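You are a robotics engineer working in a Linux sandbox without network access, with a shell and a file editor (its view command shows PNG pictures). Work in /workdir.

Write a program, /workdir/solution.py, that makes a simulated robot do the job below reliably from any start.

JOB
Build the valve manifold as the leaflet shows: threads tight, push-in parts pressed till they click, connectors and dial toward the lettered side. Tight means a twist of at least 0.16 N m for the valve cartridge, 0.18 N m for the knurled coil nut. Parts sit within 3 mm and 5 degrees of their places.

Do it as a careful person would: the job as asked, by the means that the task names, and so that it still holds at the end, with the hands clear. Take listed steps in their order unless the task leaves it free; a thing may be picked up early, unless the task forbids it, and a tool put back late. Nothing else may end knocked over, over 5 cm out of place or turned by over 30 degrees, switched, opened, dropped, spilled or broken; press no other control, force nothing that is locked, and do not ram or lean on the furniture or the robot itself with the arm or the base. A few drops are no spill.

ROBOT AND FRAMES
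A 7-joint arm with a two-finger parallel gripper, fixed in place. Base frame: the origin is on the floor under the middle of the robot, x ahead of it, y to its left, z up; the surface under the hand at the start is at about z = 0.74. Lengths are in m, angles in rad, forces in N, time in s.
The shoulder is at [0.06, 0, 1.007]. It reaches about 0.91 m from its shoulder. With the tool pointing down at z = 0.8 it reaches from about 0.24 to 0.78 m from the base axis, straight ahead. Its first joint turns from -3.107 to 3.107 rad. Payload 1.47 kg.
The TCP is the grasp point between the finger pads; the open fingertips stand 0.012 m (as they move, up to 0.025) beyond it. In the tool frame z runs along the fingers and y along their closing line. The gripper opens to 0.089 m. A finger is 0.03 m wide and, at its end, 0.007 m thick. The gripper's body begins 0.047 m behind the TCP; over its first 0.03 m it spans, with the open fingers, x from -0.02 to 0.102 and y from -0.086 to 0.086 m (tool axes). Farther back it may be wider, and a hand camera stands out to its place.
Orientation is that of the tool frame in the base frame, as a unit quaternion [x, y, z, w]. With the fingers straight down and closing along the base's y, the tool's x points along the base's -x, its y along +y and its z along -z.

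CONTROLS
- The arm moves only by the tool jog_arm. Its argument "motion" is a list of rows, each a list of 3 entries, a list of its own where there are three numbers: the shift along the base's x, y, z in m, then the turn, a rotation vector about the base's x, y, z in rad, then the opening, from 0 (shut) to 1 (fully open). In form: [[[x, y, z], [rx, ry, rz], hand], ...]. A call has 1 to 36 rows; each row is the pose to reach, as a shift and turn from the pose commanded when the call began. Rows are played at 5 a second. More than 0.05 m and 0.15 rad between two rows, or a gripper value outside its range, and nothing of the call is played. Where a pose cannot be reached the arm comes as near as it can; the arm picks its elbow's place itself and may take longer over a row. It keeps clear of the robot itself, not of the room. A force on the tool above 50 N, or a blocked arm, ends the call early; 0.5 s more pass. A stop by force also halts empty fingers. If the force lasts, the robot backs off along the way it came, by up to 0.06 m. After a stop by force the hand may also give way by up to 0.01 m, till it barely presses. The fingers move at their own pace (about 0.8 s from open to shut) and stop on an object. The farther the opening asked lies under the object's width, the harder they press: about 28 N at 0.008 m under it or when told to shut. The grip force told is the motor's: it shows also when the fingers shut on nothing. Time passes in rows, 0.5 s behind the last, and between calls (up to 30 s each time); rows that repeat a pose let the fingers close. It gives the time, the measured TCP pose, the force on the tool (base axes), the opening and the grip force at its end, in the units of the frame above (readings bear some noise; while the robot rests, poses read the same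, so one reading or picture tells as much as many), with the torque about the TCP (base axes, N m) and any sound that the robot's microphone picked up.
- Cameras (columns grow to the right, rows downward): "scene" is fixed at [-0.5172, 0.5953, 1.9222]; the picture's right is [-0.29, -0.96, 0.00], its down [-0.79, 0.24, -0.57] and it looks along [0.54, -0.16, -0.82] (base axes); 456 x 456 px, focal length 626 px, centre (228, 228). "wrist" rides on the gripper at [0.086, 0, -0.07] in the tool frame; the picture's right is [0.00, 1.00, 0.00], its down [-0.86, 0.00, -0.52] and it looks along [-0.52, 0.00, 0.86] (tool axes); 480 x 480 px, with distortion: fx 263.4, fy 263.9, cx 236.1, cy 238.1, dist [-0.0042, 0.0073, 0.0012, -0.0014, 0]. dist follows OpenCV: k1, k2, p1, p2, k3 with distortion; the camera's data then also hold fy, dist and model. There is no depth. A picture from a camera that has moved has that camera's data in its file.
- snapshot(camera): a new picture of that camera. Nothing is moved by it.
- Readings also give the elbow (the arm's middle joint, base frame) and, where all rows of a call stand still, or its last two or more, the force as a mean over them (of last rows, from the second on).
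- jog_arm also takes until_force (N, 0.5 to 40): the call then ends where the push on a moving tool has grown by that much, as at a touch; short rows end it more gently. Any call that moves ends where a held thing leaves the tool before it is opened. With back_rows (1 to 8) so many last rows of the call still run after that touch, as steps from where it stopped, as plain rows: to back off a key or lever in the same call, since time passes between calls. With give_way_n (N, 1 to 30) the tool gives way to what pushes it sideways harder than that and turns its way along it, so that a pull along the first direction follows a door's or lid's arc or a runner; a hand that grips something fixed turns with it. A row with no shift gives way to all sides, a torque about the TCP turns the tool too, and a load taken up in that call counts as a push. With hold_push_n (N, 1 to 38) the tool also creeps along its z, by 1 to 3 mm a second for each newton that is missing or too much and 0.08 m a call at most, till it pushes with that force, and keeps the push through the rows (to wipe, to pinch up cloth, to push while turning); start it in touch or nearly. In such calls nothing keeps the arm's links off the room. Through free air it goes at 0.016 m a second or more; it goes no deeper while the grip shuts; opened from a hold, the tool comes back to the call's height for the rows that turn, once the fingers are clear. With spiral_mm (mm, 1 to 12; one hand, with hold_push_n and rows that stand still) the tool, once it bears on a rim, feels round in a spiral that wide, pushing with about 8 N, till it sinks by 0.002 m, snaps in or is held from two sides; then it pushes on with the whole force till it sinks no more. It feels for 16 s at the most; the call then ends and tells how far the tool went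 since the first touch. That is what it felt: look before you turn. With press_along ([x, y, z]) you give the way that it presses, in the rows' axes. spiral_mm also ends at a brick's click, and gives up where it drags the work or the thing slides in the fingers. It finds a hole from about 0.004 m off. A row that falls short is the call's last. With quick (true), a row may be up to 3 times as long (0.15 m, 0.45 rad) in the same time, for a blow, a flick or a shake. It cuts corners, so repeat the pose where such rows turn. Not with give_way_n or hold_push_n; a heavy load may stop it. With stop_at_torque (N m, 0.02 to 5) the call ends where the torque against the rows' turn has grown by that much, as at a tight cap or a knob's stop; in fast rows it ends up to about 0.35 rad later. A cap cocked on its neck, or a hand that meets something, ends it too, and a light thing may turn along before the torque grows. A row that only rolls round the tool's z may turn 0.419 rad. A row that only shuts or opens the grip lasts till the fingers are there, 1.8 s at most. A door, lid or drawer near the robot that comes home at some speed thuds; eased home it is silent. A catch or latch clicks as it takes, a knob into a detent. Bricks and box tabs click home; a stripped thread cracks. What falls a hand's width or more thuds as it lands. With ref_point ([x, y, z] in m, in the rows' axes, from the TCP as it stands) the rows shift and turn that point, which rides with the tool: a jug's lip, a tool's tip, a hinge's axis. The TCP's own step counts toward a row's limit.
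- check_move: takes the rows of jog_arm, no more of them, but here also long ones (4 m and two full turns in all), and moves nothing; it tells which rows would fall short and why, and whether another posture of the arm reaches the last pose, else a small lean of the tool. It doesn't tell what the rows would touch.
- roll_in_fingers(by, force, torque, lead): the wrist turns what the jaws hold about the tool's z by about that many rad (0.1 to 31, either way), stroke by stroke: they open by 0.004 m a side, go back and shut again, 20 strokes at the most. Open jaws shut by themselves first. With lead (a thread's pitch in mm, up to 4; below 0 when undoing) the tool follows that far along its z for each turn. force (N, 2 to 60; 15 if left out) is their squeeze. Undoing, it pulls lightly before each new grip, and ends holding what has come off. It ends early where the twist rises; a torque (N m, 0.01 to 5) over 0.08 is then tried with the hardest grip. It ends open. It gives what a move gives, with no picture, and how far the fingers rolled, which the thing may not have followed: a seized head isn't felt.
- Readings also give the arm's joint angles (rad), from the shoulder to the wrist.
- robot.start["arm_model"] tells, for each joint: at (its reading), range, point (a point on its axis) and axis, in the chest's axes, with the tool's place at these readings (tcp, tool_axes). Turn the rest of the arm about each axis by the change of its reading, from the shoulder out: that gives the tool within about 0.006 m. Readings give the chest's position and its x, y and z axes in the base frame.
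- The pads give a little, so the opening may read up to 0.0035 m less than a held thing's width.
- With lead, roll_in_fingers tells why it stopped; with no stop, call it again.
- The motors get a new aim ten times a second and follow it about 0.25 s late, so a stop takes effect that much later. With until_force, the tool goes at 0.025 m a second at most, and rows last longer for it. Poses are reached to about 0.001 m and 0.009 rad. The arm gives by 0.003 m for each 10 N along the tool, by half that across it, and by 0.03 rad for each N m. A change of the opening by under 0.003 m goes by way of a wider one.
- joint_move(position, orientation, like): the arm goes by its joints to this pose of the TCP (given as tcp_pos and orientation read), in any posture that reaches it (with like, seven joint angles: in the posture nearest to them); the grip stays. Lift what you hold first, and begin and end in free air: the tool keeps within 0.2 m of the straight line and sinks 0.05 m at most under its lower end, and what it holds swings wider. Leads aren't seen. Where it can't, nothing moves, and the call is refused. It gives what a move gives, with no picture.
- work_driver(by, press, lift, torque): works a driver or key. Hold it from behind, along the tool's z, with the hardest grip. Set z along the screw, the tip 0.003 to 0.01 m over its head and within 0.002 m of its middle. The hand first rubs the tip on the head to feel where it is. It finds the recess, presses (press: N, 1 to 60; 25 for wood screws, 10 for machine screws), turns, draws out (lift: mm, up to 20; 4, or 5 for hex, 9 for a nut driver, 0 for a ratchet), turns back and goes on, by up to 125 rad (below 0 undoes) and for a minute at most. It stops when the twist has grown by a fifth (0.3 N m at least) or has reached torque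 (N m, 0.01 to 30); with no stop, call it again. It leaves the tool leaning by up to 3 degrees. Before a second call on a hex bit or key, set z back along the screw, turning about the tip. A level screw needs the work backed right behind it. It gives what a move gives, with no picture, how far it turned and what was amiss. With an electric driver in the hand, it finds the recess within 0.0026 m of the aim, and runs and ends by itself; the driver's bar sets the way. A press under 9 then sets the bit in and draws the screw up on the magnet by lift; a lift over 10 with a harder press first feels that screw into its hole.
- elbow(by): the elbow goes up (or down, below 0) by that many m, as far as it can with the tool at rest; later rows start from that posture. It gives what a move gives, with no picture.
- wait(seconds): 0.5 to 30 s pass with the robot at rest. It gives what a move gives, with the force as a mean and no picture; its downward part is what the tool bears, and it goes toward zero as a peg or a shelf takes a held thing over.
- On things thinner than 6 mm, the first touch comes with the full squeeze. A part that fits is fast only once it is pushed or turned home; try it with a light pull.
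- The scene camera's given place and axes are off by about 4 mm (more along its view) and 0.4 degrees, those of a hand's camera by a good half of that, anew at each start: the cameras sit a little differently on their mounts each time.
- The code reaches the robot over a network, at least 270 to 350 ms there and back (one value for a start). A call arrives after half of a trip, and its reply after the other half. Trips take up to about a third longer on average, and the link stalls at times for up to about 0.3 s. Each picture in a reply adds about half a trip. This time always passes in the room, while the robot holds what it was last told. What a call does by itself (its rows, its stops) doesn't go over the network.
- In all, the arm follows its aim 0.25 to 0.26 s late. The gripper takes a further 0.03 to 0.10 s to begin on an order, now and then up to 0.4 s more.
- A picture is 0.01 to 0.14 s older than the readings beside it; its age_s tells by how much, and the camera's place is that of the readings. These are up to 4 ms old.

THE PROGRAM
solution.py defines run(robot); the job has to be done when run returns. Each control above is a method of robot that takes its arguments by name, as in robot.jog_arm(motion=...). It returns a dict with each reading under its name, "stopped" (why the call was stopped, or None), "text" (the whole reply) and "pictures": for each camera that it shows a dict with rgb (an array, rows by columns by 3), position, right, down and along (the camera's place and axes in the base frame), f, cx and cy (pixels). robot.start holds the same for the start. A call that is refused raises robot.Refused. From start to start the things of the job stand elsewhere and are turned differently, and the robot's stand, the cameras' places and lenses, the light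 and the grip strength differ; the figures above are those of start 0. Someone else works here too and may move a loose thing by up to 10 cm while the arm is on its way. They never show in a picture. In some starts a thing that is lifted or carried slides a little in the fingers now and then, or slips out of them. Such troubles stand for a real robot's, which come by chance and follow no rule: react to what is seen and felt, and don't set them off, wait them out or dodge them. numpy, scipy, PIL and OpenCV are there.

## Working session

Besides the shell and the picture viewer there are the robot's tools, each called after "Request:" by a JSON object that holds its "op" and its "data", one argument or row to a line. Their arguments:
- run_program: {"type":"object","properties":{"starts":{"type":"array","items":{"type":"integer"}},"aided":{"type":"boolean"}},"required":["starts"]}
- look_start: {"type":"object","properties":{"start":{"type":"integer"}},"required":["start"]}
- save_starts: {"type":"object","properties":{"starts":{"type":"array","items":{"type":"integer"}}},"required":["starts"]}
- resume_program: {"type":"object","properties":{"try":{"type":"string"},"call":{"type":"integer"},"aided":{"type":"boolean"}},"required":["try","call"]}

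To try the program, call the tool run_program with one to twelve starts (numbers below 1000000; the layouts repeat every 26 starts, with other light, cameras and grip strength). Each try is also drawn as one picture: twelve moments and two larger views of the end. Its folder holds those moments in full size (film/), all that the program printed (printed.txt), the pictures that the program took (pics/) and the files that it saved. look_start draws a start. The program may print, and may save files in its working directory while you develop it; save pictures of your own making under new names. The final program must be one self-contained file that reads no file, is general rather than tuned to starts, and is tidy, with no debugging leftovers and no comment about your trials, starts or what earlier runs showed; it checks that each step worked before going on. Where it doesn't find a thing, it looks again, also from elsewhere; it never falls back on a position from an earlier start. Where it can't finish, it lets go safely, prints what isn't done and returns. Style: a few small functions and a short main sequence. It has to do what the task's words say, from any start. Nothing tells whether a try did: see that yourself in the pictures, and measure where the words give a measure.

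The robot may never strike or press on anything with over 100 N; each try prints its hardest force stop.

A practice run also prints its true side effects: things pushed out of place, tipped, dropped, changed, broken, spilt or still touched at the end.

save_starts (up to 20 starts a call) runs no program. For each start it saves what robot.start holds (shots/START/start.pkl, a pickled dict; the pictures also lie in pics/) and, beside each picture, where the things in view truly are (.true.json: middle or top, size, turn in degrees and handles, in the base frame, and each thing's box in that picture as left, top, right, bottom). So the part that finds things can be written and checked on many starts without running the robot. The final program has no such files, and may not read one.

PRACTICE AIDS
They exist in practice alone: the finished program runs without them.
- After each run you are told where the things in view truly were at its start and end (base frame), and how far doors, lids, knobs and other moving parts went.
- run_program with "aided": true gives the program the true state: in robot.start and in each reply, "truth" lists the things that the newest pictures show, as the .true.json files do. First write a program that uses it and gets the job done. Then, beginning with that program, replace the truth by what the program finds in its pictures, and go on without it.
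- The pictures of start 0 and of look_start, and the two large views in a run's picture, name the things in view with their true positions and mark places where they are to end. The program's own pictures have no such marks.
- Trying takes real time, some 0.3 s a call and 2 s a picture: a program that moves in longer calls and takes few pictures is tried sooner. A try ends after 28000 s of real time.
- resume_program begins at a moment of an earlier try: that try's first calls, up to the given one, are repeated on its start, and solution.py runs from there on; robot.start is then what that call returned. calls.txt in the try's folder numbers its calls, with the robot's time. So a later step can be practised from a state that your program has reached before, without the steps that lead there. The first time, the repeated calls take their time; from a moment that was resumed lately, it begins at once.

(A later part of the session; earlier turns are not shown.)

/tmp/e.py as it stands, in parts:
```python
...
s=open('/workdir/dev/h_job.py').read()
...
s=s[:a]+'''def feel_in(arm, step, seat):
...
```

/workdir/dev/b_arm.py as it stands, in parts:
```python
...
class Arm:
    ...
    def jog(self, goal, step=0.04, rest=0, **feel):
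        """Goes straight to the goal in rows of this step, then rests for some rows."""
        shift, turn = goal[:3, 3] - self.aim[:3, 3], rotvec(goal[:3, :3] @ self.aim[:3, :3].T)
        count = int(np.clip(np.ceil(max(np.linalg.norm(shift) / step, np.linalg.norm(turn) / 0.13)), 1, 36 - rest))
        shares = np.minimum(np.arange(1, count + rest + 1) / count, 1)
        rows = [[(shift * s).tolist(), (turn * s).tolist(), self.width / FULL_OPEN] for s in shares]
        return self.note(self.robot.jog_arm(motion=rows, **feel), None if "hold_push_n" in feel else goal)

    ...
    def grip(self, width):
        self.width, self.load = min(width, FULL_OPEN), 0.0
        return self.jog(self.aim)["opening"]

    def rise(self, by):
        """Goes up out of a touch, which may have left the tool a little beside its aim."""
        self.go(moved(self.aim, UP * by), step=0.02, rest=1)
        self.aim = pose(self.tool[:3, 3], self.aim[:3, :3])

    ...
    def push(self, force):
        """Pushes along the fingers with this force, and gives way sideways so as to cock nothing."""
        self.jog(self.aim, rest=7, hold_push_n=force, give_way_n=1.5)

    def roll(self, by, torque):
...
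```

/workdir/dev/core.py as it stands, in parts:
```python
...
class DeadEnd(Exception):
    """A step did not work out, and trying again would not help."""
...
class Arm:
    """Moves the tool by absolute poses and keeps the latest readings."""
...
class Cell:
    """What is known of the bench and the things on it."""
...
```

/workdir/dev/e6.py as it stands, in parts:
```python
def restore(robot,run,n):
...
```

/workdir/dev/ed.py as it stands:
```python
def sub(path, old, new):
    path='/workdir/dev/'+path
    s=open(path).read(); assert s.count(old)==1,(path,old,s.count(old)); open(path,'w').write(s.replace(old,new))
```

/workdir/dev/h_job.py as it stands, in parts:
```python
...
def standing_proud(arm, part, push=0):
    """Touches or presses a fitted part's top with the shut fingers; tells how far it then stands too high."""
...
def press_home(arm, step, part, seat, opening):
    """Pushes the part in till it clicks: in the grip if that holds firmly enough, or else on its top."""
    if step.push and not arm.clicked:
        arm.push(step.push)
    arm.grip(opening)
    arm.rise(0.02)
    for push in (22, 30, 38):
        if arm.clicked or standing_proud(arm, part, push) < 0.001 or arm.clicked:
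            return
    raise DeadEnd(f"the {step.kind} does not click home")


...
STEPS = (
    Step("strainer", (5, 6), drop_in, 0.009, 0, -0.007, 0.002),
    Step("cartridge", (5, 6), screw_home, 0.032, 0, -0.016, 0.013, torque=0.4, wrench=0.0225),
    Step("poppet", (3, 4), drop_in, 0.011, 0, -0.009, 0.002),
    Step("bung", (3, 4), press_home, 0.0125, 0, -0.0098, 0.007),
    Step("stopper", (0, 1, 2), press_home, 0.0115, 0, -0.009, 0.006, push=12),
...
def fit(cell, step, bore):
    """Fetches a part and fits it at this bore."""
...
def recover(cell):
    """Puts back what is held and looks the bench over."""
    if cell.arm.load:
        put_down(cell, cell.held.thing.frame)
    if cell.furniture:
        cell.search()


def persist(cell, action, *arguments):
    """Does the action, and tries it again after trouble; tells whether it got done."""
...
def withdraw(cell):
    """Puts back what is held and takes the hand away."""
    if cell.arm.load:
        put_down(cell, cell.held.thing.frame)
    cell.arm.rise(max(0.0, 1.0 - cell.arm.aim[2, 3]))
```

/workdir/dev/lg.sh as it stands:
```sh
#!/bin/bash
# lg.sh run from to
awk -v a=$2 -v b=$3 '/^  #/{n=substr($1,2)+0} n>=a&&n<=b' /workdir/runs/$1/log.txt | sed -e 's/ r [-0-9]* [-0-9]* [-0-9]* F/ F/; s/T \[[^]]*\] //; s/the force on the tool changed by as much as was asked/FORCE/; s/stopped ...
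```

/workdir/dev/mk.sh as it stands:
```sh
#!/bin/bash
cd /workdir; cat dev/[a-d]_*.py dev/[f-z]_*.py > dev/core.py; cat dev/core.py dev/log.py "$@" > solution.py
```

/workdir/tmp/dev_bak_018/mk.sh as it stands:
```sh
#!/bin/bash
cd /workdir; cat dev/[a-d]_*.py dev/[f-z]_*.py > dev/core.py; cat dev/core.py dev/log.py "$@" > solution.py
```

```bash
cd /workdir; cat dev/e6.py dev/e8.py dev/ed.py; ls runs | tail -20; sed -n 262,272p runs/023_start135/calls.txt | cut -c1-200; grep -n "FIT" runs/023_start135/log.txt | head; grep -n "FIT" runs/023_start133/log.txt | head -8; grep -n "SURVEY" -A22 runs/023_start133/log.txt | cut -c1-200
```

```text
def restore(robot,run,n):
    d=pickle.load(open(f'/workdir/runs/{run}/rec.pkl','rb')); robot.start['arm_model']=d['model']
    r=[r for r in d['rec'] if r['n']<=n][-1]; T=[Thing(*t) for t in r['things']]
    start=robot.start; robot.start=dict(robot.wait(seconds=.5),arm_model=d['model']); STATE['n']=n+1
    cell=Cell(Arm(robot)); cell.outline=d['outline']; cell.mount=d['mount']; STATE['cell']=cell
    cell.furniture=[t for t in T if t.kind in FURNITURE]; cell.block=cell.furniture[0]
    parts=[t for t in T if t.kind not in FURNITURE]
    cell.fitted=[t for t in parts if t.middle[2]>DECK and distance(t.middle,cell.block.middle)<.14]; cell.loose=[t for t in parts if t not in cell.fitted]
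    a=cell.arm; a.width=a.reply['opening']*(a.reply['gripper_force']<5)
    cell.edges=edge_offsets(cell.look_at_block(cell.block.frame),cell.block.frame,.0025)[0]
    return cell
def carry_on(cell,first):
    to_do=[(step, bore) for step in STEPS for bore in step.bores][first:]
    while to_do and persist(cell, fit, *to_do[0]): to_do.pop(0)
    persist(cell, withdraw); print('left',[s.kind for s,_ in to_do])
def begin(robot,run):
    d=pickle.load(open(f'/workdir/runs/{run}/rec.pkl','rb')); robot.start['arm_model']=d['model']
    arm=Arm(robot); arm.width=0 if robot.start['gripper_force']>5 else robot.start['opening']
    return arm
def show(arm,tag,kind):
    r=arm.reply; T=arm.robot.snapshot(camera='wrist')['truth']; u=min([u for u in T if u['name'].endswith(kind)],key=lambda u:distance(u['centre'],arm.tool[:3,3]))
    print(tag,r['clock'],r['tcp_pos'],r['ft_force'],r['torque'],(r['stopped'] or '')[:70],r.get('heard'),u['centre'],u['tilt'],{k:v for k,v in r.items() if 'since' in k})
def sub(path, old, new):
    path='/workdir/dev/'+path
    s=open(path).read(); assert s.count(old)==1,(path,old,s.count(old)); open(path,'w').write(s.replace(old,new))
017_start112
018_start105
018_start115
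018_start120
018_start128
019_start115
020_start105
020_start109
020_start110
020_start112
020_start120
020_start128
021_start109
022_start109
023_start130
023_start131
023_start132
023_start133
023_start135
023_start146
262 630.6 s jog_arm
263 632.2 s jog_arm
264 633.5 s jog_arm
265 635.1 s joint_move
266 635.4 s snapshot
267 636.9 s jog_arm
268 638.3 s jog_arm
269 638.6 s snapshot
270 641.1 s jog_arm
271 642.7 s jog_arm
272 644.5 s jog_arm
45:FIT strainer 5
82:FIT strainer 6
120:FIT cartridge 5
191:FIT cartridge 6
231:FIT poppet 3
263:FIT poppet 4
297:FIT bung 3
356:FIT bung 3
421:FIT bung 3
463:FIT bung 3
46:FIT strainer 5
79:FIT strainer 6
111:FIT cartridge 5
151:FIT cartridge 6
224:FIT poppet 3
257:FIT poppet 4
295:FIT bung 3
348:FIT bung 3
26:SURVEY cpu 49 [-0.9 -0.3 -6.9  0.   3.4  0.5] block(0.4847 0.0808 0.761 yaw -90 tilt 0) rack(0.4555 0.3766 0.752 yaw 90 tilt 0) leaflet(0.7955 0.0608 0.876 yaw -92 tilt 0)
27-     coil(0.6026 0.0111 0.760 yaw -160 tilt 0) true [0.602, 0.011, 0.76] yaw -71.0 tilt 0 err 0.6 0.1
28-     connector(0.3085 0.0031 0.757 yaw 64 tilt 0) true [0.309, 0.002, 0.757] yaw 151.0 tilt 0 err -0.5 1.1
29-     coil(0.5255 -0.1870 0.760 yaw 142 tilt 0) true [0.525, -0.187, 0.76] yaw -131.0 tilt 0 err 0.5 -0.0
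30-     cartridge(0.3819 0.0086 0.778 yaw -8 tilt 0) true [0.382, 0.008, 0.778] yaw 110.0 tilt 0 err -0.1 0.6
31-     bung(0.5637 0.1658 0.752 yaw 141 tilt 0) true [0.564, 0.165, 0.752] yaw 10.0 tilt 0 err -0.3 0.8
32-     bung(0.3586 -0.0493 0.752 yaw 27 tilt 0) true [0.359, -0.05, 0.752] yaw 28.0 tilt 0 err -0.4 0.7
33-     cartridge(0.4564 0.6129 0.778 yaw -8 tilt 0) true [0.455, 0.612, 0.778] yaw -34.0 tilt 0 err 1.4 0.9
34-     connector(0.3744 -0.1802 0.757 yaw -99 tilt 0) true [0.375, -0.181, 0.757] yaw 170.0 tilt 0 err -0.6 0.8
35-     gauge(0.3699 0.4601 0.773 yaw -87 tilt 0) 
36-     strainer(0.5287 -0.1108 0.749 yaw 4 tilt 0) true [0.529, -0.111, 0.749] yaw -64.0 tilt 0 err -0.3 0.2
37-     nut(0.3056 -0.2933 0.747 yaw 36 tilt 0) true [0.306, -0.294, 0.747] yaw -131.0 tilt 0 err -0.4 0.7
38-     nut(0.3825 -0.3362 0.747 yaw -0 tilt 0) true [0.383, -0.336, 0.747] yaw -141.0 tilt 0 err -0.5 -0.2
39-     stopper(0.5383 0.3778 0.749 yaw 9 tilt 90) true [0.535, 0.452, 0.751] yaw 5.0 tilt 0 err 3.3 -74.2
40-     stopper(0.2788 0.2041 0.751 yaw 16 tilt 0) true [0.28, 0.203, 0.751] yaw 145.0 tilt 0 err -1.2 1.1
41-     stopper(0.5345 0.4529 0.751 yaw -0 tilt 0) true [0.535, 0.452, 0.751] yaw 5.0 tilt 0 err -0.5 0.9
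42-     strainer(0.6054 -0.1274 0.749 yaw 0 tilt 0) true [0.606, -0.127, 0.749] yaw 161.0 tilt 0 err -0.6 -0.4
43-     poppet(0.3518 0.4142 0.751 yaw 135 tilt 0) true [0.352, 0.413, 0.751] yaw 154.0 tilt 0 err -0.2 1.2
44-     poppet(0.5461 0.5058 0.751 yaw 132 tilt 0) true [0.546, 0.505, 0.751] yaw 26.0 tilt 0 err 0.1 0.8
45-     connector(0.5427 0.1510 0.753 yaw 122 tilt 90) true [0.309, 0.002, 0.757] yaw 151.0 tilt 0 err 233.7 149.0
46-FIT strainer 5
47-  #25   71.0 bend<go<swing<travel [0.5289, -0.1102, 0.93] e 0.2 0.6 0.0 r 0 4 3 F [-0.2, 0.5, 0.3] T [-0.03, 0.01, 0.02] w 0.0886 0.0  
48-  #26   72.5 jog<go<through<travel [0.5275, -0.1096, 0.8586] e -1.2 1.2 -0.4 r 0 4 3 F [0.2, 0.1, -1.1] T [-0.01, 0.01, -0.02] w 0.0886 0.0  
```

```bash
cd /workdir; python - <<'E'
exec(open('/workdir/dev/ed.py').read())
sub('b_arm.py','''        """Pushes along the fingers with this force, and gives way sideways so as to cock nothing."""
        self.jog(self.aim, rest=7, hold_push_n=force, give_way_n=1.5)
''','''        """Pushes along the fingers with this force and eases off again; gives way sideways so as to cock nothing."""
        for push in (force, 1):
            self.jog(self.aim, rest=7, hold_push_n=push, give_way_n=1.5)
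''')
sub('h_job.py','''    if step.push and not arm.clicked:
        arm.push(step.push)
    arm.grip(opening)
    arm.rise(0.02)
    for push in (22, 30, 38):
        if arm.clicked or standing_proud(arm, part, push) < 0.001 or arm.clicked:
            return
    raise DeadEnd(f"the {step.kind} does not click home")
''','''    arm.load, pushes = 0.0, [22, 30, 38]
    if step.push and not arm.clicked:
        arm.push(step.push)
    arm.grip(opening)
    arm.rise(0.02)
    while not arm.clicked:
        if not pushes:
            raise DeadEnd(f"the {step.kind} does not click home")
        if standing_proud(arm, part, pushes.pop(0)) < 0.001:
            break
''')
E
sed -n 293,297p runs/023_start133/log.txt | cut -c1-120; grep -n "TROUBLE\|^FIT\|^DONE" runs/023_start130/log.txt | head -30; dev/lg.sh 023_start131 25 42 200
```

```text
  #238  605.0 jog<grip<drop_in<fit [0.4512, -0.0111, 0.8135] e 0.4 -0.1 0.4 r -2 2 1 F [0.2, 0.05, 0.05] T [0.0, 0.02, 0
DONE poppet 4 cpu 2.2
FIT bung 3
  #239  606.6 jog<go<through<travel [0.451, -0.011, 0.93] e 0.2 0.0 0.0 r -2 -2 1 F [-1.1, 0.7, 0.9] T [0.0, -0.03, 0.03
  #240  609.0 bend<go<swing<travel [0.5895, 0.1747, 0.9401] e -0.0 0.4 0.2 r -5 -2 3 F [0.2, 0.0, 0.5] T [0.02, -0.05, 0
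44:FIT strainer 5
75:DONE strainer 5 cpu 2.3
76:FIT strainer 6
109:DONE strainer 6 cpu 1.8
110:FIT cartridge 5
179:DONE cartridge 5 cpu 9.3
180:FIT cartridge 6
282:DONE cartridge 6 cpu 8.8
283:FIT poppet 3
316:DONE poppet 3 cpu 2.2
317:FIT poppet 4
348:DONE poppet 4 cpu 2.4
349:FIT bung 3
374:TROUBLE the part slipped in the fingers
392:FIT bung 3
460:DONE bung 3 cpu 4.8
461:FIT bung 4
504:TROUBLE a move fell short
521:FIT bung 4
623:TROUBLE no bung can be taken
641:FIT bung 4
743:TROUBLE no bung can be taken
761:FIT bung 4
863:TROUBLE no bung can be taken
881:FIT bung 4
983:TROUBLE no bung can be taken
1001:FIT bung 4
1103:TROUBLE no bung can be taken
1121:FIT bung 4
1223:TROUBLE no bung can be taken
  #25   70.6 travel [0.4913, 0.1643, 0.8588] e 0.1 -1.8 -0.2 F [0.0, 0.5, 0.4] w 0.0889 0.0  
  #26 picture look<look_closely<inspect<find
  #27   72.5 travel [0.4902, 0.1631, 0.93] e -1.0 -3.0 0.0 F [-0.2, 0.6, -0.4] w 0.0889 0.1  
  #28   75.3 bend<go<swing<travel [0.4909, 0.1659, 0.9301] e -0.3 -0.2 0.1 F [0.1, 1.1, 0.9] w 0.0889 0.1  
  #29   76.8 travel [0.4894, 0.1667, 0.8568] e -1.8 0.6 -2.2 F [0.5, 0.4, -0.8] w 0.0889 0.0  
  #30 picture look<look_closely<inspect<find
INSPECT strainer(0.4912 0.1661 0.749 yaw -37 tilt 0) 2 -> strainer(0.4911 0.1665 0.749 yaw 11 tilt 0) true [0.49, 0.166, 0.749] yaw -104.0 tilt 0 err 1.1 0.5
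PICK strainer(0.4911 0.1665 0.749 yaw 11 tilt 0) width 0.016399999999999998 play 0.006 lean 0.00 to strainer(0.3930 0.4746 0.784 yaw 45 tilt 0)
  #31   80.1 grip<pick<fetch [0.4898, 0.1667, 0.8571] e -1.4 0.6 -1.9 F [0.05, 0.07, -0.09] w 0.0318 0.0  
  #32   81.3 travel [0.4905, 0.1676, 0.9278] e -0.7 1.5 -2.2 F [-0.7, 0.1, -0.2] w 0.0318 0.0  
  #33   83.6 bend<go<swing<travel [0.4917, 0.1662, 0.9297] e 0.6 -0.3 -0.3 F [0.3, -1.0, 0.6] w 0.0318 0.1  
  #34   85.2 travel [0.4917, 0.1657, 0.8327] e 0.6 -0.8 -1.3 F [-0.4, 0.5, 0.1] w 0.0318 0.0  
  #35 picture look<look_closely<pick<fetch
  #36   89.4 feel_to<pick<fetch [0.4916, 0.1658, 0.7739] e 0.5 -0.9 -0.1 F [0.8, 0.2, -0.3] w 0.0318 0.0  
  #37   90.8 grip<pick<fetch [0.4915, 0.1658, 0.774] e 0.4 -0.9 0.0 F [-0.14, 0.19, 0.09] w 0.0 22.8  
  #38   92.3 grip<pick<fetch [0.4915, 0.1659, 0.774] e 0.4 -0.8 0.0 F [-0.14, -0.03, 0.09] w 0.032 0.2  
TROUBLE the part does not come with the fingers
  #39   94.0 travel [0.4917, 0.1669, 0.9286] e 0.6 0.2 -1.4 F [-0.2, 0.1, 0.8] w 0.032 0.1  
  #40   96.4 bend<go<swing<travel [0.3581, 0.4461, 0.9795] e 1.2 -0.9 -0.1 F [0.3, 0.9, 0.0] w 0.032 0.2  
  #41   98.2 bend<go<swing<travel [0.0427, 0.5906, 1.0221] e 0.6 -1.3 0.1 F [-0.3, 0.3, 0.3] w 0.032 0.0  
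  #42 picture look<look_over<sweep<search
```

```bash
cd /workdir; python - <<'E'
exec(open('/workdir/dev/ed.py').read())
sub('h_job.py','''    arm.load, pushes = 0.0, [22, 30, 38]
''','''    arm.load = 0.0
''')
sub('h_job.py','''    while not arm.clicked:
        if not pushes:
            raise DeadEnd(f"the {step.kind} does not click home")
        if standing_proud(arm, part, pushes.pop(0)) < 0.001:
            break
''','''    heights = [standing_proud(arm, part, push) for push in (22, 30, 38) if not arm.clicked]
    if not arm.clicked and heights[-1] > 0.001:
        raise DeadEnd(f"the {step.kind} does not click home")
''')
E
cat > dev/e10.py <<'E'
def run(robot):
    global persist
    cell=restore(robot,'023_start133',238)
    cell.loose=[t for t in cell.loose if t.kind not in ('poppet','strainer')]
    to_do=[(step, bore) for step in STEPS for bore in step.bores][6:]
    for a in to_do:
        try: fit(cell,*a)
        except Trouble as e:
            print('trouble',e)
            if 'slipped' in str(e) or 'come with' in str(e) or 'no longer' in str(e): recover(cell); persist(cell,fit,*a)
            else: break
    withdraw(cell)
E
dev/mk.sh dev/e6.py dev/e10.py
```

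```text
(no output)
```

Request:
{"op": "resume_program", "data": {
  "try": "023_start133",
  "call": 238,
  "aided": true
}}

```text
start 133: the program ran to its end; ended at 716 s after 39 calls; force stops 0; side effects: none; picture: runs/024_start133/film.png
truly, at the start (base frame, m): gauze strainer middle [0.529, -0.111, 0.749], turned -64.0 degrees; solenoid coil middle [0.525, -0.187, 0.76], turned -131.0 degrees; gauze strainer middle [0.606, -0.127, 0.749], turned 161.0 degrees; solenoid coil middle [0.602, 0.011, 0.76], turned -71.0 degrees; steel poppet middle [0.352, 0.413, 0.751], turned 154.0 degrees; steel poppet middle [0.546, 0.505, 0.751], turned 26.0 degrees; valve cartridge middle [0.455, 0.612, 0.778], turned -34.0 degrees; knurled coil nut middle [0.383, -0.336, 0.747], turned -141.0 degrees; coil connector middle [0.309, 0.002, 0.757], turned 151.0 degrees; valve cartridge middle [0.382, 0.008, 0.778], turned 110.0 degrees; knurled coil nut middle [0.306, -0.294, 0.747], turned -131.0 degrees; coil connector middle [0.375, -0.181, 0.757], turned 170.0 degrees; brass bung middle [0.564, 0.165, 0.752], turned 10.0 degrees; brass bung middle [0.359, -0.05, 0.752], turned 28.0 degrees; red dust stopper middle [0.535, 0.452, 0.751], turned 5.0 degrees; red dust stopper middle [0.28, 0.203, 0.751], turned 145.0 degrees
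truly, at the end (base frame, m): solenoid coil middle [0.525, -0.187, 0.76], turned -131.0 degrees; solenoid coil middle [0.602, 0.011, 0.76], turned -71.0 degrees; steel poppet middle [0.441, 0.043, 0.789], turned 93.0 degrees; valve cartridge middle [0.512, 0.081, 0.804], turned 142.0 degrees; knurled coil nut middle [0.383, -0.336, 0.747], turned -141.0 degrees; coil connector middle [0.309, 0.002, 0.757], turned 151.0 degrees; valve cartridge middle [0.512, 0.157, 0.804], turned 121.0 degrees; knurled coil nut middle [0.306, -0.294, 0.747], turned -131.0 degrees; coil connector middle [0.375, -0.181, 0.757], turned 170.0 degrees; brass bung middle [0.559, 0.164, 0.752], turned 14.0 degrees; brass bung middle [0.359, -0.05, 0.752], turned 28.0 degrees; red dust stopper middle [0.535, 0.452, 0.751], turned 5.0 degrees; red dust stopper middle [0.28, 0.203, 0.751], turned 145.0 degrees; red dust stopper middle [0.538, 0.377, 0.75], turned -82.0 degrees; small pressure gauge middle [0.369, 0.46, 0.773], turned 1.0 degrees; machined manifold block middle [0.484, 0.079, 0.761], turned -90.0 degrees
bung 3 # 270 trouble the bung does not go in
put down bung(0.5640 0.1661 0.752 yaw 85 tilt 0) 270
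```

```bash
cd /workdir; cat > dev/e11.py <<'E'
def run(robot):
    cell=Cell(Arm(robot)); S={s.kind:s for s in STEPS}
    persist(cell,Cell.survey)
    for k,b in (('bung',3),('stopper',0),('gauge',7),('bung',4),('cartridge',5),('coil',5),('nut',5),('connector',5)):
        try: fit(cell,S[k],b)
        except Trouble as e:
            print('trouble',e)
            if 'slipped' in str(e) or 'come with' in str(e) or 'no longer' in str(e): recover(cell); persist(cell,fit,S[k],b)
            else: break
    withdraw(cell)
E
dev/mk.sh dev/e11.py
```

```text
(no output)
```

Request:
{"op": "run_program", "data": {
  "starts": [105,109],
  "aided": true
}}

```text
start 105: the program ran to its end; ended at 814 s after 333 calls; force stops 0; side effects: none; picture: runs/025_start105/film.png
truly, at the start (base frame, m): gauze strainer middle [0.466, 0.129, 0.749], turned 84.0 degrees; solenoid coil middle [0.473, 0.541, 0.76], turned -84.0 degrees; gauze strainer middle [0.49, 0.167, 0.749], turned -104.0 degrees; solenoid coil middle [0.763, 0.043, 0.76], turned 10.0 degrees; steel poppet middle [0.248, 0.651, 0.751], turned 140.0 degrees; steel poppet middle [0.144, 0.417, 0.751], turned 25.0 degrees; valve cartridge middle [0.294, 0.316, 0.778], turned -19.0 degrees; knurled coil nut middle [0.588, 0.426, 0.747], turned 132.0 degrees; coil connector middle [0.611, 0.093, 0.757], turned -99.0 degrees; valve cartridge middle [0.361, 0.554, 0.778], turned -93.0 degrees; knurled coil nut middle [0.556, 0.268, 0.747], turned 128.0 degrees; coil connector middle [0.76, 0.468, 0.757], turned 125.0 degrees; brass bung middle [0.233, 0.361, 0.752], turned 31.0 degrees; brass bung middle [0.197, 0.465, 0.752], turned -105.0 degrees; red dust stopper middle [0.035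, 0.643, 0.751], turned 133.0 degrees; red dust stopper middle [0.291, 0.46, 0.751], turned -138.0 degrees
truly, at the end (base frame, m): gauze strainer middle [0.466, 0.129, 0.749], turned 84.0 degrees; solenoid coil middle [0.382, 0.464, 0.814], turned -45.0 degrees; gauze strainer middle [0.49, 0.167, 0.749], turned -104.0 degrees; solenoid coil middle [0.763, 0.043, 0.76], turned 10.0 degrees; steel poppet middle [0.248, 0.651, 0.751], turned 140.0 degrees; steel poppet middle [0.144, 0.417, 0.751], turned 25.0 degrees; valve cartridge middle [0.392, 0.474, 0.804], turned -14.0 degrees; knurled coil nut middle [0.392, 0.474, 0.842], turned 115.0 degrees; coil connector middle [0.611, 0.093, 0.757], turned -99.0 degrees; valve cartridge middle [0.361, 0.554, 0.778], turned -93.0 degrees; knurled coil nut middle [0.556, 0.268, 0.747], turned 128.0 degrees; coil connector middle [0.368, 0.45, 0.833], turned 135.0 degrees; brass bung middle [0.436, 0.343, 0.784], turned 8.0 degrees; brass bung middle [0.469, 0.31, 0.784], turned -125.0 degrees; red dust stopper middle [0.035, 0.643, 0.751], turned 133.0 degrees; red dust stopper middle [0.339, 0.44, 0.785], turned 149.0 degrees
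put down connector(0.7601 0.4677 0.757 yaw 35 tilt 0) 293

start 109: the program ran to its end; ended at 836 s after 331 calls; force stops 0; side effects: none; picture: runs/025_start109/film.png
truly, at the start (base frame, m): gauze strainer middle [0.726, -0.072, 0.749], turned -15.0 degrees; solenoid coil middle [0.702, 0.005, 0.76], turned 89.0 degrees; gauze strainer middle [0.675, -0.052, 0.749], turned 12.0 degrees; solenoid coil middle [0.66, -0.163, 0.76], turned -105.0 degrees; steel poppet middle [0.474, 0.021, 0.751], turned -26.0 degrees; steel poppet middle [0.418, 0.441, 0.751], turned -26.0 degrees; valve cartridge middle [0.398, 0.304, 0.778], turned 68.0 degrees; knurled coil nut middle [0.425, -0.173, 0.747], turned 77.0 degrees; coil connector middle [0.518, -0.11, 0.757], turned 171.0 degrees; valve cartridge middle [0.743, 0.191, 0.778], turned 34.0 degrees; knurled coil nut middle [0.756, -0.272, 0.747], turned -21.0 degrees; coil connector middle [0.404, -0.312, 0.757], turned 104.0 degrees; brass bung middle [0.434, 0.511, 0.752], turned 22.0 degrees; brass bung middle [0.663, 0.261, 0.752], turned -56.0 degrees; red dust stopper middle [0.477, 0.471, 0.751], turned 29.0 degrees; red dust stopper middle [0.476, 0.271, 0.751], turned -39.0 degrees
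truly, at the end (base frame, m): gauze strainer middle [0.726, -0.072, 0.749], turned -15.0 degrees; solenoid coil middle [0.598, 0.159, 0.814], turned -90.0 degrees; gauze strainer middle [0.675, -0.052, 0.749], turned 12.0 degrees; solenoid coil middle [0.66, -0.163, 0.76], turned -105.0 degrees; steel poppet middle [0.474, 0.021, 0.751], turned -26.0 degrees; steel poppet middle [0.418, 0.441, 0.751], turned -26.0 degrees; valve cartridge middle [0.612, 0.159, 0.804], turned 41.0 degrees; knurled coil nut middle [0.612, 0.159, 0.842], turned 50.0 degrees; coil connector middle [0.578, 0.159, 0.832], turned -89.0 degrees; valve cartridge middle [0.539, -0.26, 0.778], turned -16.0 degrees; coil connector middle [0.404, -0.312, 0.757], turned 104.0 degrees; brass bung middle [0.551, -0.012, 0.784], turned -37.0 degrees; brass bung middle [0.551, 0.034, 0.785], turned -79.0 degrees; red dust stopper middle [0.477, 0.471, 0.751], turned 29.0 degrees; red dust stopper middle [0.476, 0.271, 0.751], turned -39.0 degrees; red dust stopper middle [0.55, 0.172, 0.785], turned -178.0 degrees
survey differs ['poppet'] lack []
put down cartridge(0.7428 0.1916 0.778 yaw 81 tilt 0) 172
```

```bash
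cd /workdir; for r in 025_start105 025_start109; do grep -h "FIT\|feel_in\|press_home\|standing_proud\|PROUD" runs/$r/log.txt | grep -v "picture\|go<\|grip<standing" | sed -e 's/ r [-0-9]* [-0-9]* [-0-9]* F/ F/; s/T \[[^]]*\] //; s/the force on the tool changed by as much as was asked/FORCE/; s/stopped in row/row/; s/jog<//' | cut -c1-190; echo; done
```

```text
FIT bung 3
  #46  105.3 feel_to<feel_in<fit [0.4361, 0.3433, 0.8234] e 0.1 0.3 -0.6 F [-0.1, -0.3, 0.3] w 0.0209 27.8  
  #47  107.0 feel_to<feel_in<fit [0.4363, 0.343, 0.8161] e 0.3 0.4 5.9 F [1.2, 1.1, -4.0] w 0.0209 27.9 row 3: FORCE 
  #48  108.4 grip<press_home<fit [0.4364, 0.3431, 0.8174] e 0.1 0.1 1.3 F [0.25, -0.15, -1.04] w 0.0357 0.2  
  #53  115.6 feel_to<standing_proud<press_home [0.4359, 0.344, 0.8267] e 0.1 1.3 11.2 F [0.2, 0.0, -0.1] w 0.0001 22.6 row 5: FORCE 
  #54  118.0 push<standing_proud<press_home [0.4363, 0.3441, 0.8209] e 0.0 0.0 0.0 F [-2.29, -2.42, 15.9] w 0.0001 21.9  {'heard': 'snap'}
  #55  120.4 push<standing_proud<press_home [0.4332, 0.3415, 0.821] e 0.0 0.0 0.0 F [1.62, 1.03, 4.02] w 0.0001 21.7  
PROUD 0.5
FIT stopper 0
  #79  162.0 feel_to<feel_in<fit [0.3383, 0.4397, 0.8227] e -0.0 -0.0 0.5 F [-0.5, 0.7, -0.2] w 0.0188 27.8  
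  #80  163.8 feel_to<feel_in<fit [0.3384, 0.44, 0.8095] e 0.1 0.3 0.3 F [0.6, 0.6, -2.2] w 0.0188 27.5 row 3: FORCE {'heard': 'snap'}
  #81  165.0 grip<press_home<fit [0.3384, 0.4401, 0.8097] e 0.0 0.1 0.2 F [0.23, 0.01, -0.45] w 0.0335 0.1  
FIT gauge 7
  #111  214.2 feel_to<feel_in<fit [0.503, 0.3644, 0.8428] e 0.2 0.5 -1.2 F [-0.3, 0.1, 0.5] w 0.0421 28.0  
  #112  215.8 feel_to<feel_in<fit [0.5028, 0.364, 0.8283] e 0.1 0.7 0.3 F [-1.5, 0.2, 0.7] w 0.0421 27.7  {'heard': 'snap'}
  #113  217.0 grip<press_home<fit [0.5034, 0.364, 0.8284] e 0.7 0.7 0.4 F [0.13, -0.16, -0.12] w 0.0584 0.0  
FIT bung 4
  #137  260.7 feel_to<feel_in<fit [0.4697, 0.3106, 0.8224] e 0.6 0.3 -1.2 F [-0.4, -0.2, -0.7] w 0.0206 27.3  
  #138  262.1 feel_to<feel_in<fit [0.4693, 0.3105, 0.8157] e 0.9 0.5 5.9 F [2.1, 1.3, -3.4] w 0.0206 28.2 row 3: FORCE 
  #139  263.6 grip<press_home<fit [0.4692, 0.3107, 0.8164] e -0.1 0.2 0.7 F [0.4, -0.01, -0.73] w 0.0356 0.1  
  #144  270.8 feel_to<standing_proud<press_home [0.4682, 0.3106, 0.8271] e -0.7 0.4 11.6 F [-0.4, -0.2, -0.1] w 0.0 22.2 row 5: FORCE 
  #145  273.3 push<standing_proud<press_home [0.4682, 0.3108, 0.8208] e 0.0 0.0 0.0 F [-2.98, -2.44, 15.94] w 0.0 21.8  {'heard': 'snap'}
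  #146  275.7 push<standing_proud<press_home [0.4646, 0.3083, 0.821] e 0.0 0.0 0.0 F [1.39, 0.62, 3.58] w 0.0 22.1  
PROUD 0.5
FIT cartridge 5
  #170  320.9 feel_to<feel_in<fit [0.391, 0.4732, 0.8422] e -1.1 -0.8 -0.8 F [0.4, 0.0, -0.7] w 0.014 28.7  
  #171  322.9 feel_to<feel_in<fit [0.3926, 0.4743, 0.8279] e -0.6 -0.6 4.9 F [1.1, -0.3, -0.4] w 0.014 27.9 row 5: FORCE 
  #179  414.9 feel_to<standing_proud<screw_home [0.391, 0.4743, 0.8667] e -1.1 0.4 5.4 F [-0.2, -0.6, 0.8] w 0.0 22.3 row 7: FORCE 
PROUD 0.4
FIT coil 5
  #208  464.6 feel_to<feel_in<fit [0.3933, 0.4728, 0.8904] e 1.1 -1.0 -0.3 F [0.0, 0.0, -2.3] w 0.038 27.4  
  #209  466.5 feel_to<feel_in<fit [0.3923, 0.4735, 0.8742] e 1.2 -1.3 35.5 F [-1.0, -0.1, -1.5] w 0.038 27.7 row 5: FORCE 
  #210  470.9 feel_to<feel_in<fit [0.392, 0.4733, 0.8398] e -0.3 -0.2 1.1 F [-0.4, -3.0, -0.6] w 0.038 27.9  
FIT nut 5
  #249  531.6 feel_to<feel_in<fit [0.3916, 0.4738, 0.8747] e -0.3 0.1 0.1 F [1.0, -0.1, -0.1] w 0.0278 27.3  
  #250  533.1 feel_to<feel_in<fit [0.392, 0.4738, 0.8702] e -0.2 0.2 7.1 F [0.0, 0.3, 0.3] w 0.0278 27.8 row 3: FORCE 
  #261  677.5 feel_to<standing_proud<screw_home [0.3922, 0.4738, 0.8734] e 0.2 -0.1 4.6 F [-0.9, -0.3, 0.2] w 0.0003 21.1 row 7: FORCE 
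PROUD -0.4
FIT connector 5
  #327  798.9 feel_to<feel_in<fit [0.3679, 0.4497, 0.8613] e 0.2 0.2 -0.4 F [0.2, 0.2, 0.9] w 0.0262 27.4  
  #328  800.4 feel_to<feel_in<fit [0.3681, 0.4499, 0.855] e 0.6 0.6 6.8 F [0.4, 0.2, -2.5] w 0.0262 27.8 row 3: FORCE 
  #329  802.0 feel_to<feel_in<fit [0.3681, 0.45, 0.8549] e 0.0 0.1 6.7 F [-0.2, -0.1, -0.4] w 0.0262 28.1 row 4: FORCE 
  #330  808.5 feel_in<fit [0.3673, 0.4496, 0.8511] e 0.0 0.0 0.0 F [0.02, -0.69, 7.09] w 0.0262 27.9 row 4: it sank and bears again, or is held from two sides {'the tool went since the first
  #331  810.0 grip<press_home<fit [0.3673, 0.4496, 0.8511] e 0.0 0.0 0.0 F [0.11, -0.08, 0.0] w 0.0407 0.0  

FIT bung 3
  #52  111.8 feel_to<feel_in<fit [0.5513, 0.0349, 0.8226] e 0.0 0.4 -0.4 F [-0.6, 0.0, -0.4] w 0.0208 25.5  
  #53  113.2 feel_to<feel_in<fit [0.5514, 0.0342, 0.8167] e 0.2 0.1 7.5 F [0.9, 0.2, -4.2] w 0.0208 25.5 row 3: FORCE 
  #54  114.9 feel_to<feel_in<fit [0.5514, 0.0343, 0.8164] e 0.0 0.1 7.2 F [-0.7, -0.8, -0.8] w 0.0208 25.5 row 4: FORCE 
  #55  131.1 feel_in<fit [0.5519, 0.0345, 0.8107] e 0.0 0.0 0.0 F [-0.52, -0.73, 7.2] w 0.0201 26.0 row 4: it sank and bears again, or is held from two sides {'the tool went since the first 
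  #56  132.6 grip<press_home<fit [0.5523, 0.0346, 0.811] e 0.4 0.1 0.3 F [-0.17, 0.19, -0.56] w 0.0354 0.0  
FIT stopper 0
  #80  178.3 feel_to<feel_in<fit [0.5505, 0.1728, 0.8235] e -0.7 0.0 0.9 F [0.1, 0.8, 0.2] w 0.0189 25.8  
  #81  179.9 feel_to<feel_in<fit [0.5518, 0.1722, 0.8159] e -0.1 -0.5 6.3 F [-1.4, 0.0, 0.0] w 0.0189 25.8 row 3: FORCE 
  #82  181.5 feel_to<feel_in<fit [0.5517, 0.1722, 0.8104] e -0.1 0.0 0.8 F [-1.2, -0.2, 2.4] w 0.0189 25.4  {'heard': 'snap'}
  #83  182.7 grip<press_home<fit [0.5524, 0.1716, 0.8097] e 0.6 -0.6 0.1 F [-0.44, 0.05, 0.3] w 0.0336 0.0  
FIT gauge 7
  #107  228.1 feel_to<feel_in<fit [0.6122, 0.002, 0.8447] e -0.5 -0.4 0.9 F [0.2, -0.1, -0.5] w 0.0419 25.5  
  #108  230.1 feel_to<feel_in<fit [0.6129, 0.0023, 0.8289] e -0.4 -0.6 1.1 F [0.3, -0.5, 1.3] w 0.0419 25.7 row 4: FORCE 
  #109  232.5 push<press_home<fit [0.6125, 0.0025, 0.8277] e 0.0 0.0 0.0 F [-3.78, 0.04, 12.16] w 0.0417 25.6  {'heard': 'snap'}
  #110  235.0 push<press_home<fit [0.6125, 0.0024, 0.8277] e 0.0 0.0 0.0 F [3.23, 0.08, 2.14] w 0.0417 25.8  
  #111  236.3 grip<press_home<fit [0.6117, 0.0016, 0.8277] e -0.8 -0.8 0.0 F [0.66, 0.2, 0.19] w 0.0585 0.0  
FIT bung 4
  #141  286.6 feel_to<feel_in<fit [0.5508, -0.0102, 0.8234] e 0.6 1.2 -0.3 F [0.4, 0.8, -0.8] w 0.0206 26.2  
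  #142  288.1 feel_to<feel_in<fit [0.5507, -0.0119, 0.8161] e 1.2 0.8 6.2 F [1.8, -0.7, -4.3] w 0.0206 25.2 row 3: FORCE 
  #143  289.4 grip<press_home<fit [0.5508, -0.0117, 0.8174] e 0.1 0.2 1.3 F [0.3, -0.23, -1.0] w 0.0354 0.1  
  #148  296.5 feel_to<standing_proud<press_home [0.5507, -0.0104, 0.827] e 0.2 1.0 11.5 F [0.7, 0.0, 0.8] w 0.0 21.3 row 5: FORCE 
  #149  299.0 push<standing_proud<press_home [0.5509, -0.0107, 0.8208] e 0.0 0.0 0.0 F [-3.39, -0.3, 16.09] w 0.0 20.0  {'heard': 'snap'}
  #150  301.4 push<standing_proud<press_home [0.5467, -0.0107, 0.8211] e 0.0 0.0 0.0 F [1.37, 0.04, 3.87] w 0.0 21.3  
PROUD 0.6
FIT cartridge 5
  #203  406.0 feel_to<feel_in<fit [0.613, 0.1592, 0.8441] e 0.3 0.2 0.9 F [-0.5, -0.1, -1.4] w 0.0141 25.4  
  #204  407.6 feel_to<feel_in<fit [0.6131, 0.1599, 0.8379] e 0.6 1.1 14.7 F [0.3, 0.0, 0.0] w 0.0141 26.0 row 4: FORCE 
  #205  409.8 feel_to<feel_in<fit [0.6129, 0.1584, 0.828] e -0.2 -1.5 4.8 F [2.4, -0.5, -1.9] w 0.0141 25.7 row 7: FORCE 
  #213  505.4 feel_to<standing_proud<screw_home [0.6108, 0.1599, 0.8667] e -1.5 1.0 5.4 F [-0.1, 0.7, 0.3] w 0.0 18.5 row 7: FORCE 
PROUD 0.4
FIT coil 5
  #243  553.6 feel_to<feel_in<fit [0.6116, 0.1586, 0.8903] e -0.1 -0.3 0.3 F [-0.3, 0.1, -1.7] w 0.038 25.9  
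  #244  555.6 feel_to<feel_in<fit [0.6132, 0.1586, 0.8742] e 1.4 -0.5 36.2 F [-0.8, 0.0, -1.8] w 0.038 25.6 row 5: FORCE 
  #245  558.0 feel_to<feel_in<fit [0.6124, 0.1586, 0.8646] e -0.8 0.0 26.6 F [1.2, -1.7, -1.9] w 0.038 25.5 row 8: FORCE 
  #246  559.6 feel_to<feel_in<fit [0.6125, 0.1586, 0.8643] e 0.1 0.0 26.3 F [0.5, -1.8, -4.3] w 0.038 25.4 row 4: FORCE 
  #247  564.8 feel_in<fit [0.6151, 0.1582, 0.838] e 0.0 0.0 0.0 F [0.74, -0.24, 2.01] w 0.038 25.7 row 4: it sank and bears again, or is held from two sides {'the tool went since the first t
FIT nut 5
  #280  623.0 feel_to<feel_in<fit [0.6128, 0.1582, 0.8757] e 0.6 -0.5 1.5 F [0.2, 0.2, -0.1] w 0.0279 26.3  
  #281  624.4 feel_to<feel_in<fit [0.6122, 0.1585, 0.8698] e 0.6 -0.7 7.1 F [1.0, 0.1, 0.7] w 0.0279 25.1 row 3: FORCE 
  #292  769.4 feel_to<standing_proud<screw_home [0.6113, 0.1589, 0.8734] e -1.0 0.2 4.6 F [-0.4, -0.1, 1.1] w 0.0001 14.0 row 7: FORCE 
PROUD -0.4
FIT connector 5
  #325  823.9 feel_to<feel_in<fit [0.5778, 0.1587, 0.8609] e -0.1 0.1 -0.1 F [-0.3, -0.4, 0.1] w 0.0259 25.6  
  #326  825.5 feel_to<feel_in<fit [0.5782, 0.1587, 0.8524] e 0.3 0.2 4.9 F [0.5, 1.1, -0.7] w 0.0259 25.8 row 3: FORCE 
  #327  828.0 push<press_home<fit [0.5778, 0.1587, 0.8469] e 0.0 0.0 0.0 F [-3.03, -0.6, 10.83] w 0.0259 25.7  {'heard': 'snap'}
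  #328  830.4 push<press_home<fit [0.5775, 0.1586, 0.847] e 0.0 0.0 0.0 F [2.24, 0.96, 3.12] w 0.0259 25.7  
  #329  831.6 grip<press_home<fit [0.5773, 0.1585, 0.8468] e -0.2 -0.1 -0.2 F [0.75, 0.07, 0.62] w 0.0409 0.0  
```

View /workdir/runs/025_start105/film.png

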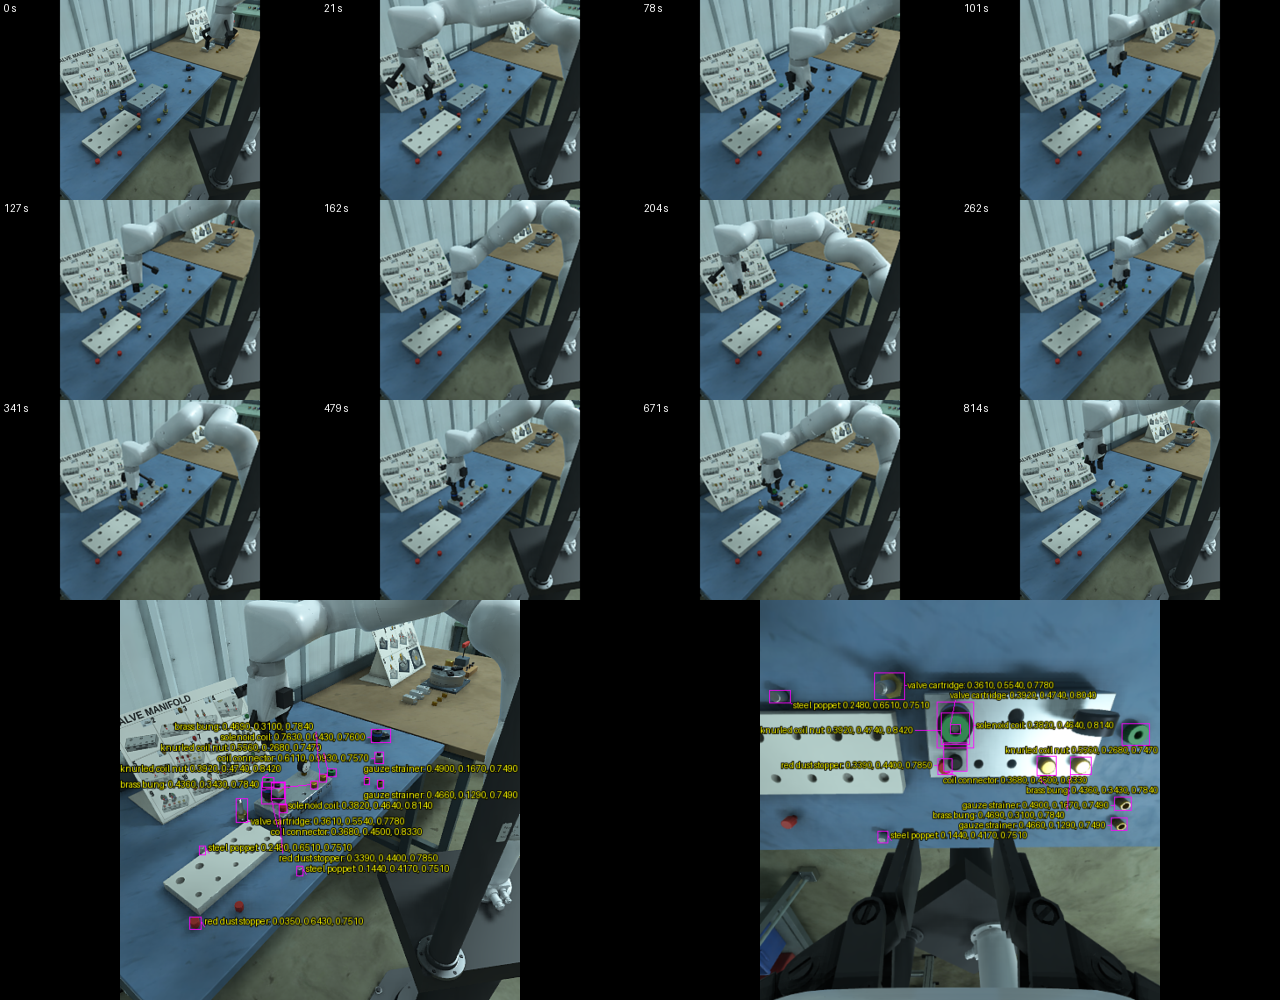

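```bash
cd /workdir; grep -h "#330 " runs/025_start105/log.txt; grep -h "#55 " runs/025_start109/log.txt; grep -h "#247 " runs/025_start109/log.txt;  grep -h "roll" runs/025_start109/log.txt | cut -c1-420; grep "SURVEY" -A22 runs/025_start109/log.txt | grep poppet
```

```text
  #330  808.5 jog<feel_in<fit [0.3673, 0.4496, 0.8511] e 0.0 0.0 0.0 r 0 0 0 F [0.02, -0.69, 7.09] T [0.01, 0.0, 0.0] w 0.0262 27.9 stopped in row 4: it sank and bears again, or is held from two sides {'the tool went since the first touch': [-0.0004, 0.0, -0.0038], 'heard': 'snap'}
  #55  131.1 jog<feel_in<fit [0.5519, 0.0345, 0.8107] e 0.0 0.0 0.0 r 0 0 0 F [-0.52, -0.73, 7.2] T [-0.01, 0.02, -0.04] w 0.0201 26.0 stopped in row 4: it sank and bears again, or is held from two sides {'the tool went since the first touch': [0.0003, 0.0003, -0.0054], 'heard': 'snap'}
  #247  564.8 jog<feel_in<fit [0.6151, 0.1582, 0.838] e 0.0 0.0 0.0 r 0 0 0 F [0.74, -0.24, 2.01] T [-0.05, -0.01, 0.0] w 0.038 25.7 stopped in row 4: it sank and bears again, or is held from two sides {'the tool went since the first touch': [0.0022, -0.0006, -0.0248]}
  #206  428.3 roll<screw_home<fit [0.6127, 0.1582, 0.8264] e 0.0 0.0 0.0 r 0 0 0 F [-0.11, 0.25, 0.01] T [-0.02, -0.01, 0.0] w 0.0222 0.1  {'fingers rolled': 6.004, 'strokes': 3}
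  #209  498.4 roll<screw_home<fit [0.6133, 0.1581, 0.8122] e 0.0 0.0 0.0 r 0 0 0 F [0.06, 0.16, -0.03] T [0.01, 0.0, -0.01] w 0.0446 0.1 the twist at the wrist rose to the torque asked for {'fingers rolled': 12.985, 'strokes': 7}
  #282  643.3 roll<screw_home<fit [0.6125, 0.1583, 0.8685] e 0.0 0.0 0.0 r 0 0 0 F [0.22, 0.13, 0.07] T [-0.02, -0.02, 0.0] w 0.0417 0.0  {'fingers rolled': 6.004, 'strokes': 3}
  #285  705.2 roll<screw_home<fit [0.6124, 0.1582, 0.8631] e 0.0 0.0 0.0 r 0 0 0 F [-0.26, -0.09, -0.15] T [0.0, 0.01, -0.02] w 0.0417 0.1  {'fingers rolled': 16.057, 'strokes': 6}
  #288  762.9 roll<screw_home<fit [0.6123, 0.1583, 0.8644] e 0.0 0.0 0.0 r 0 0 0 F [0.05, 0.15, 0.05] T [-0.01, -0.01, 0.0] w 0.0412 0.2 the twist at the wrist rose to the torque asked for {'fingers rolled': 10.455, 'strokes': 6}
     poppet(0.4733 0.0215 0.751 yaw -14 tilt 0) true [0.474, 0.021, 0.751] yaw -26.0 tilt 0 err -0.7 0.5
     poppet(0.4175 0.4407 0.751 yaw 133 tilt 0) true [0.418, 0.441, 0.751] yaw -26.0 tilt 0 err -0.5 -0.3
     poppet(0.3543 -0.3251 0.747 yaw 92 tilt 90) true [0.474, 0.021, 0.751] yaw -26.0 tilt 0 err -119.7 -346.1
```

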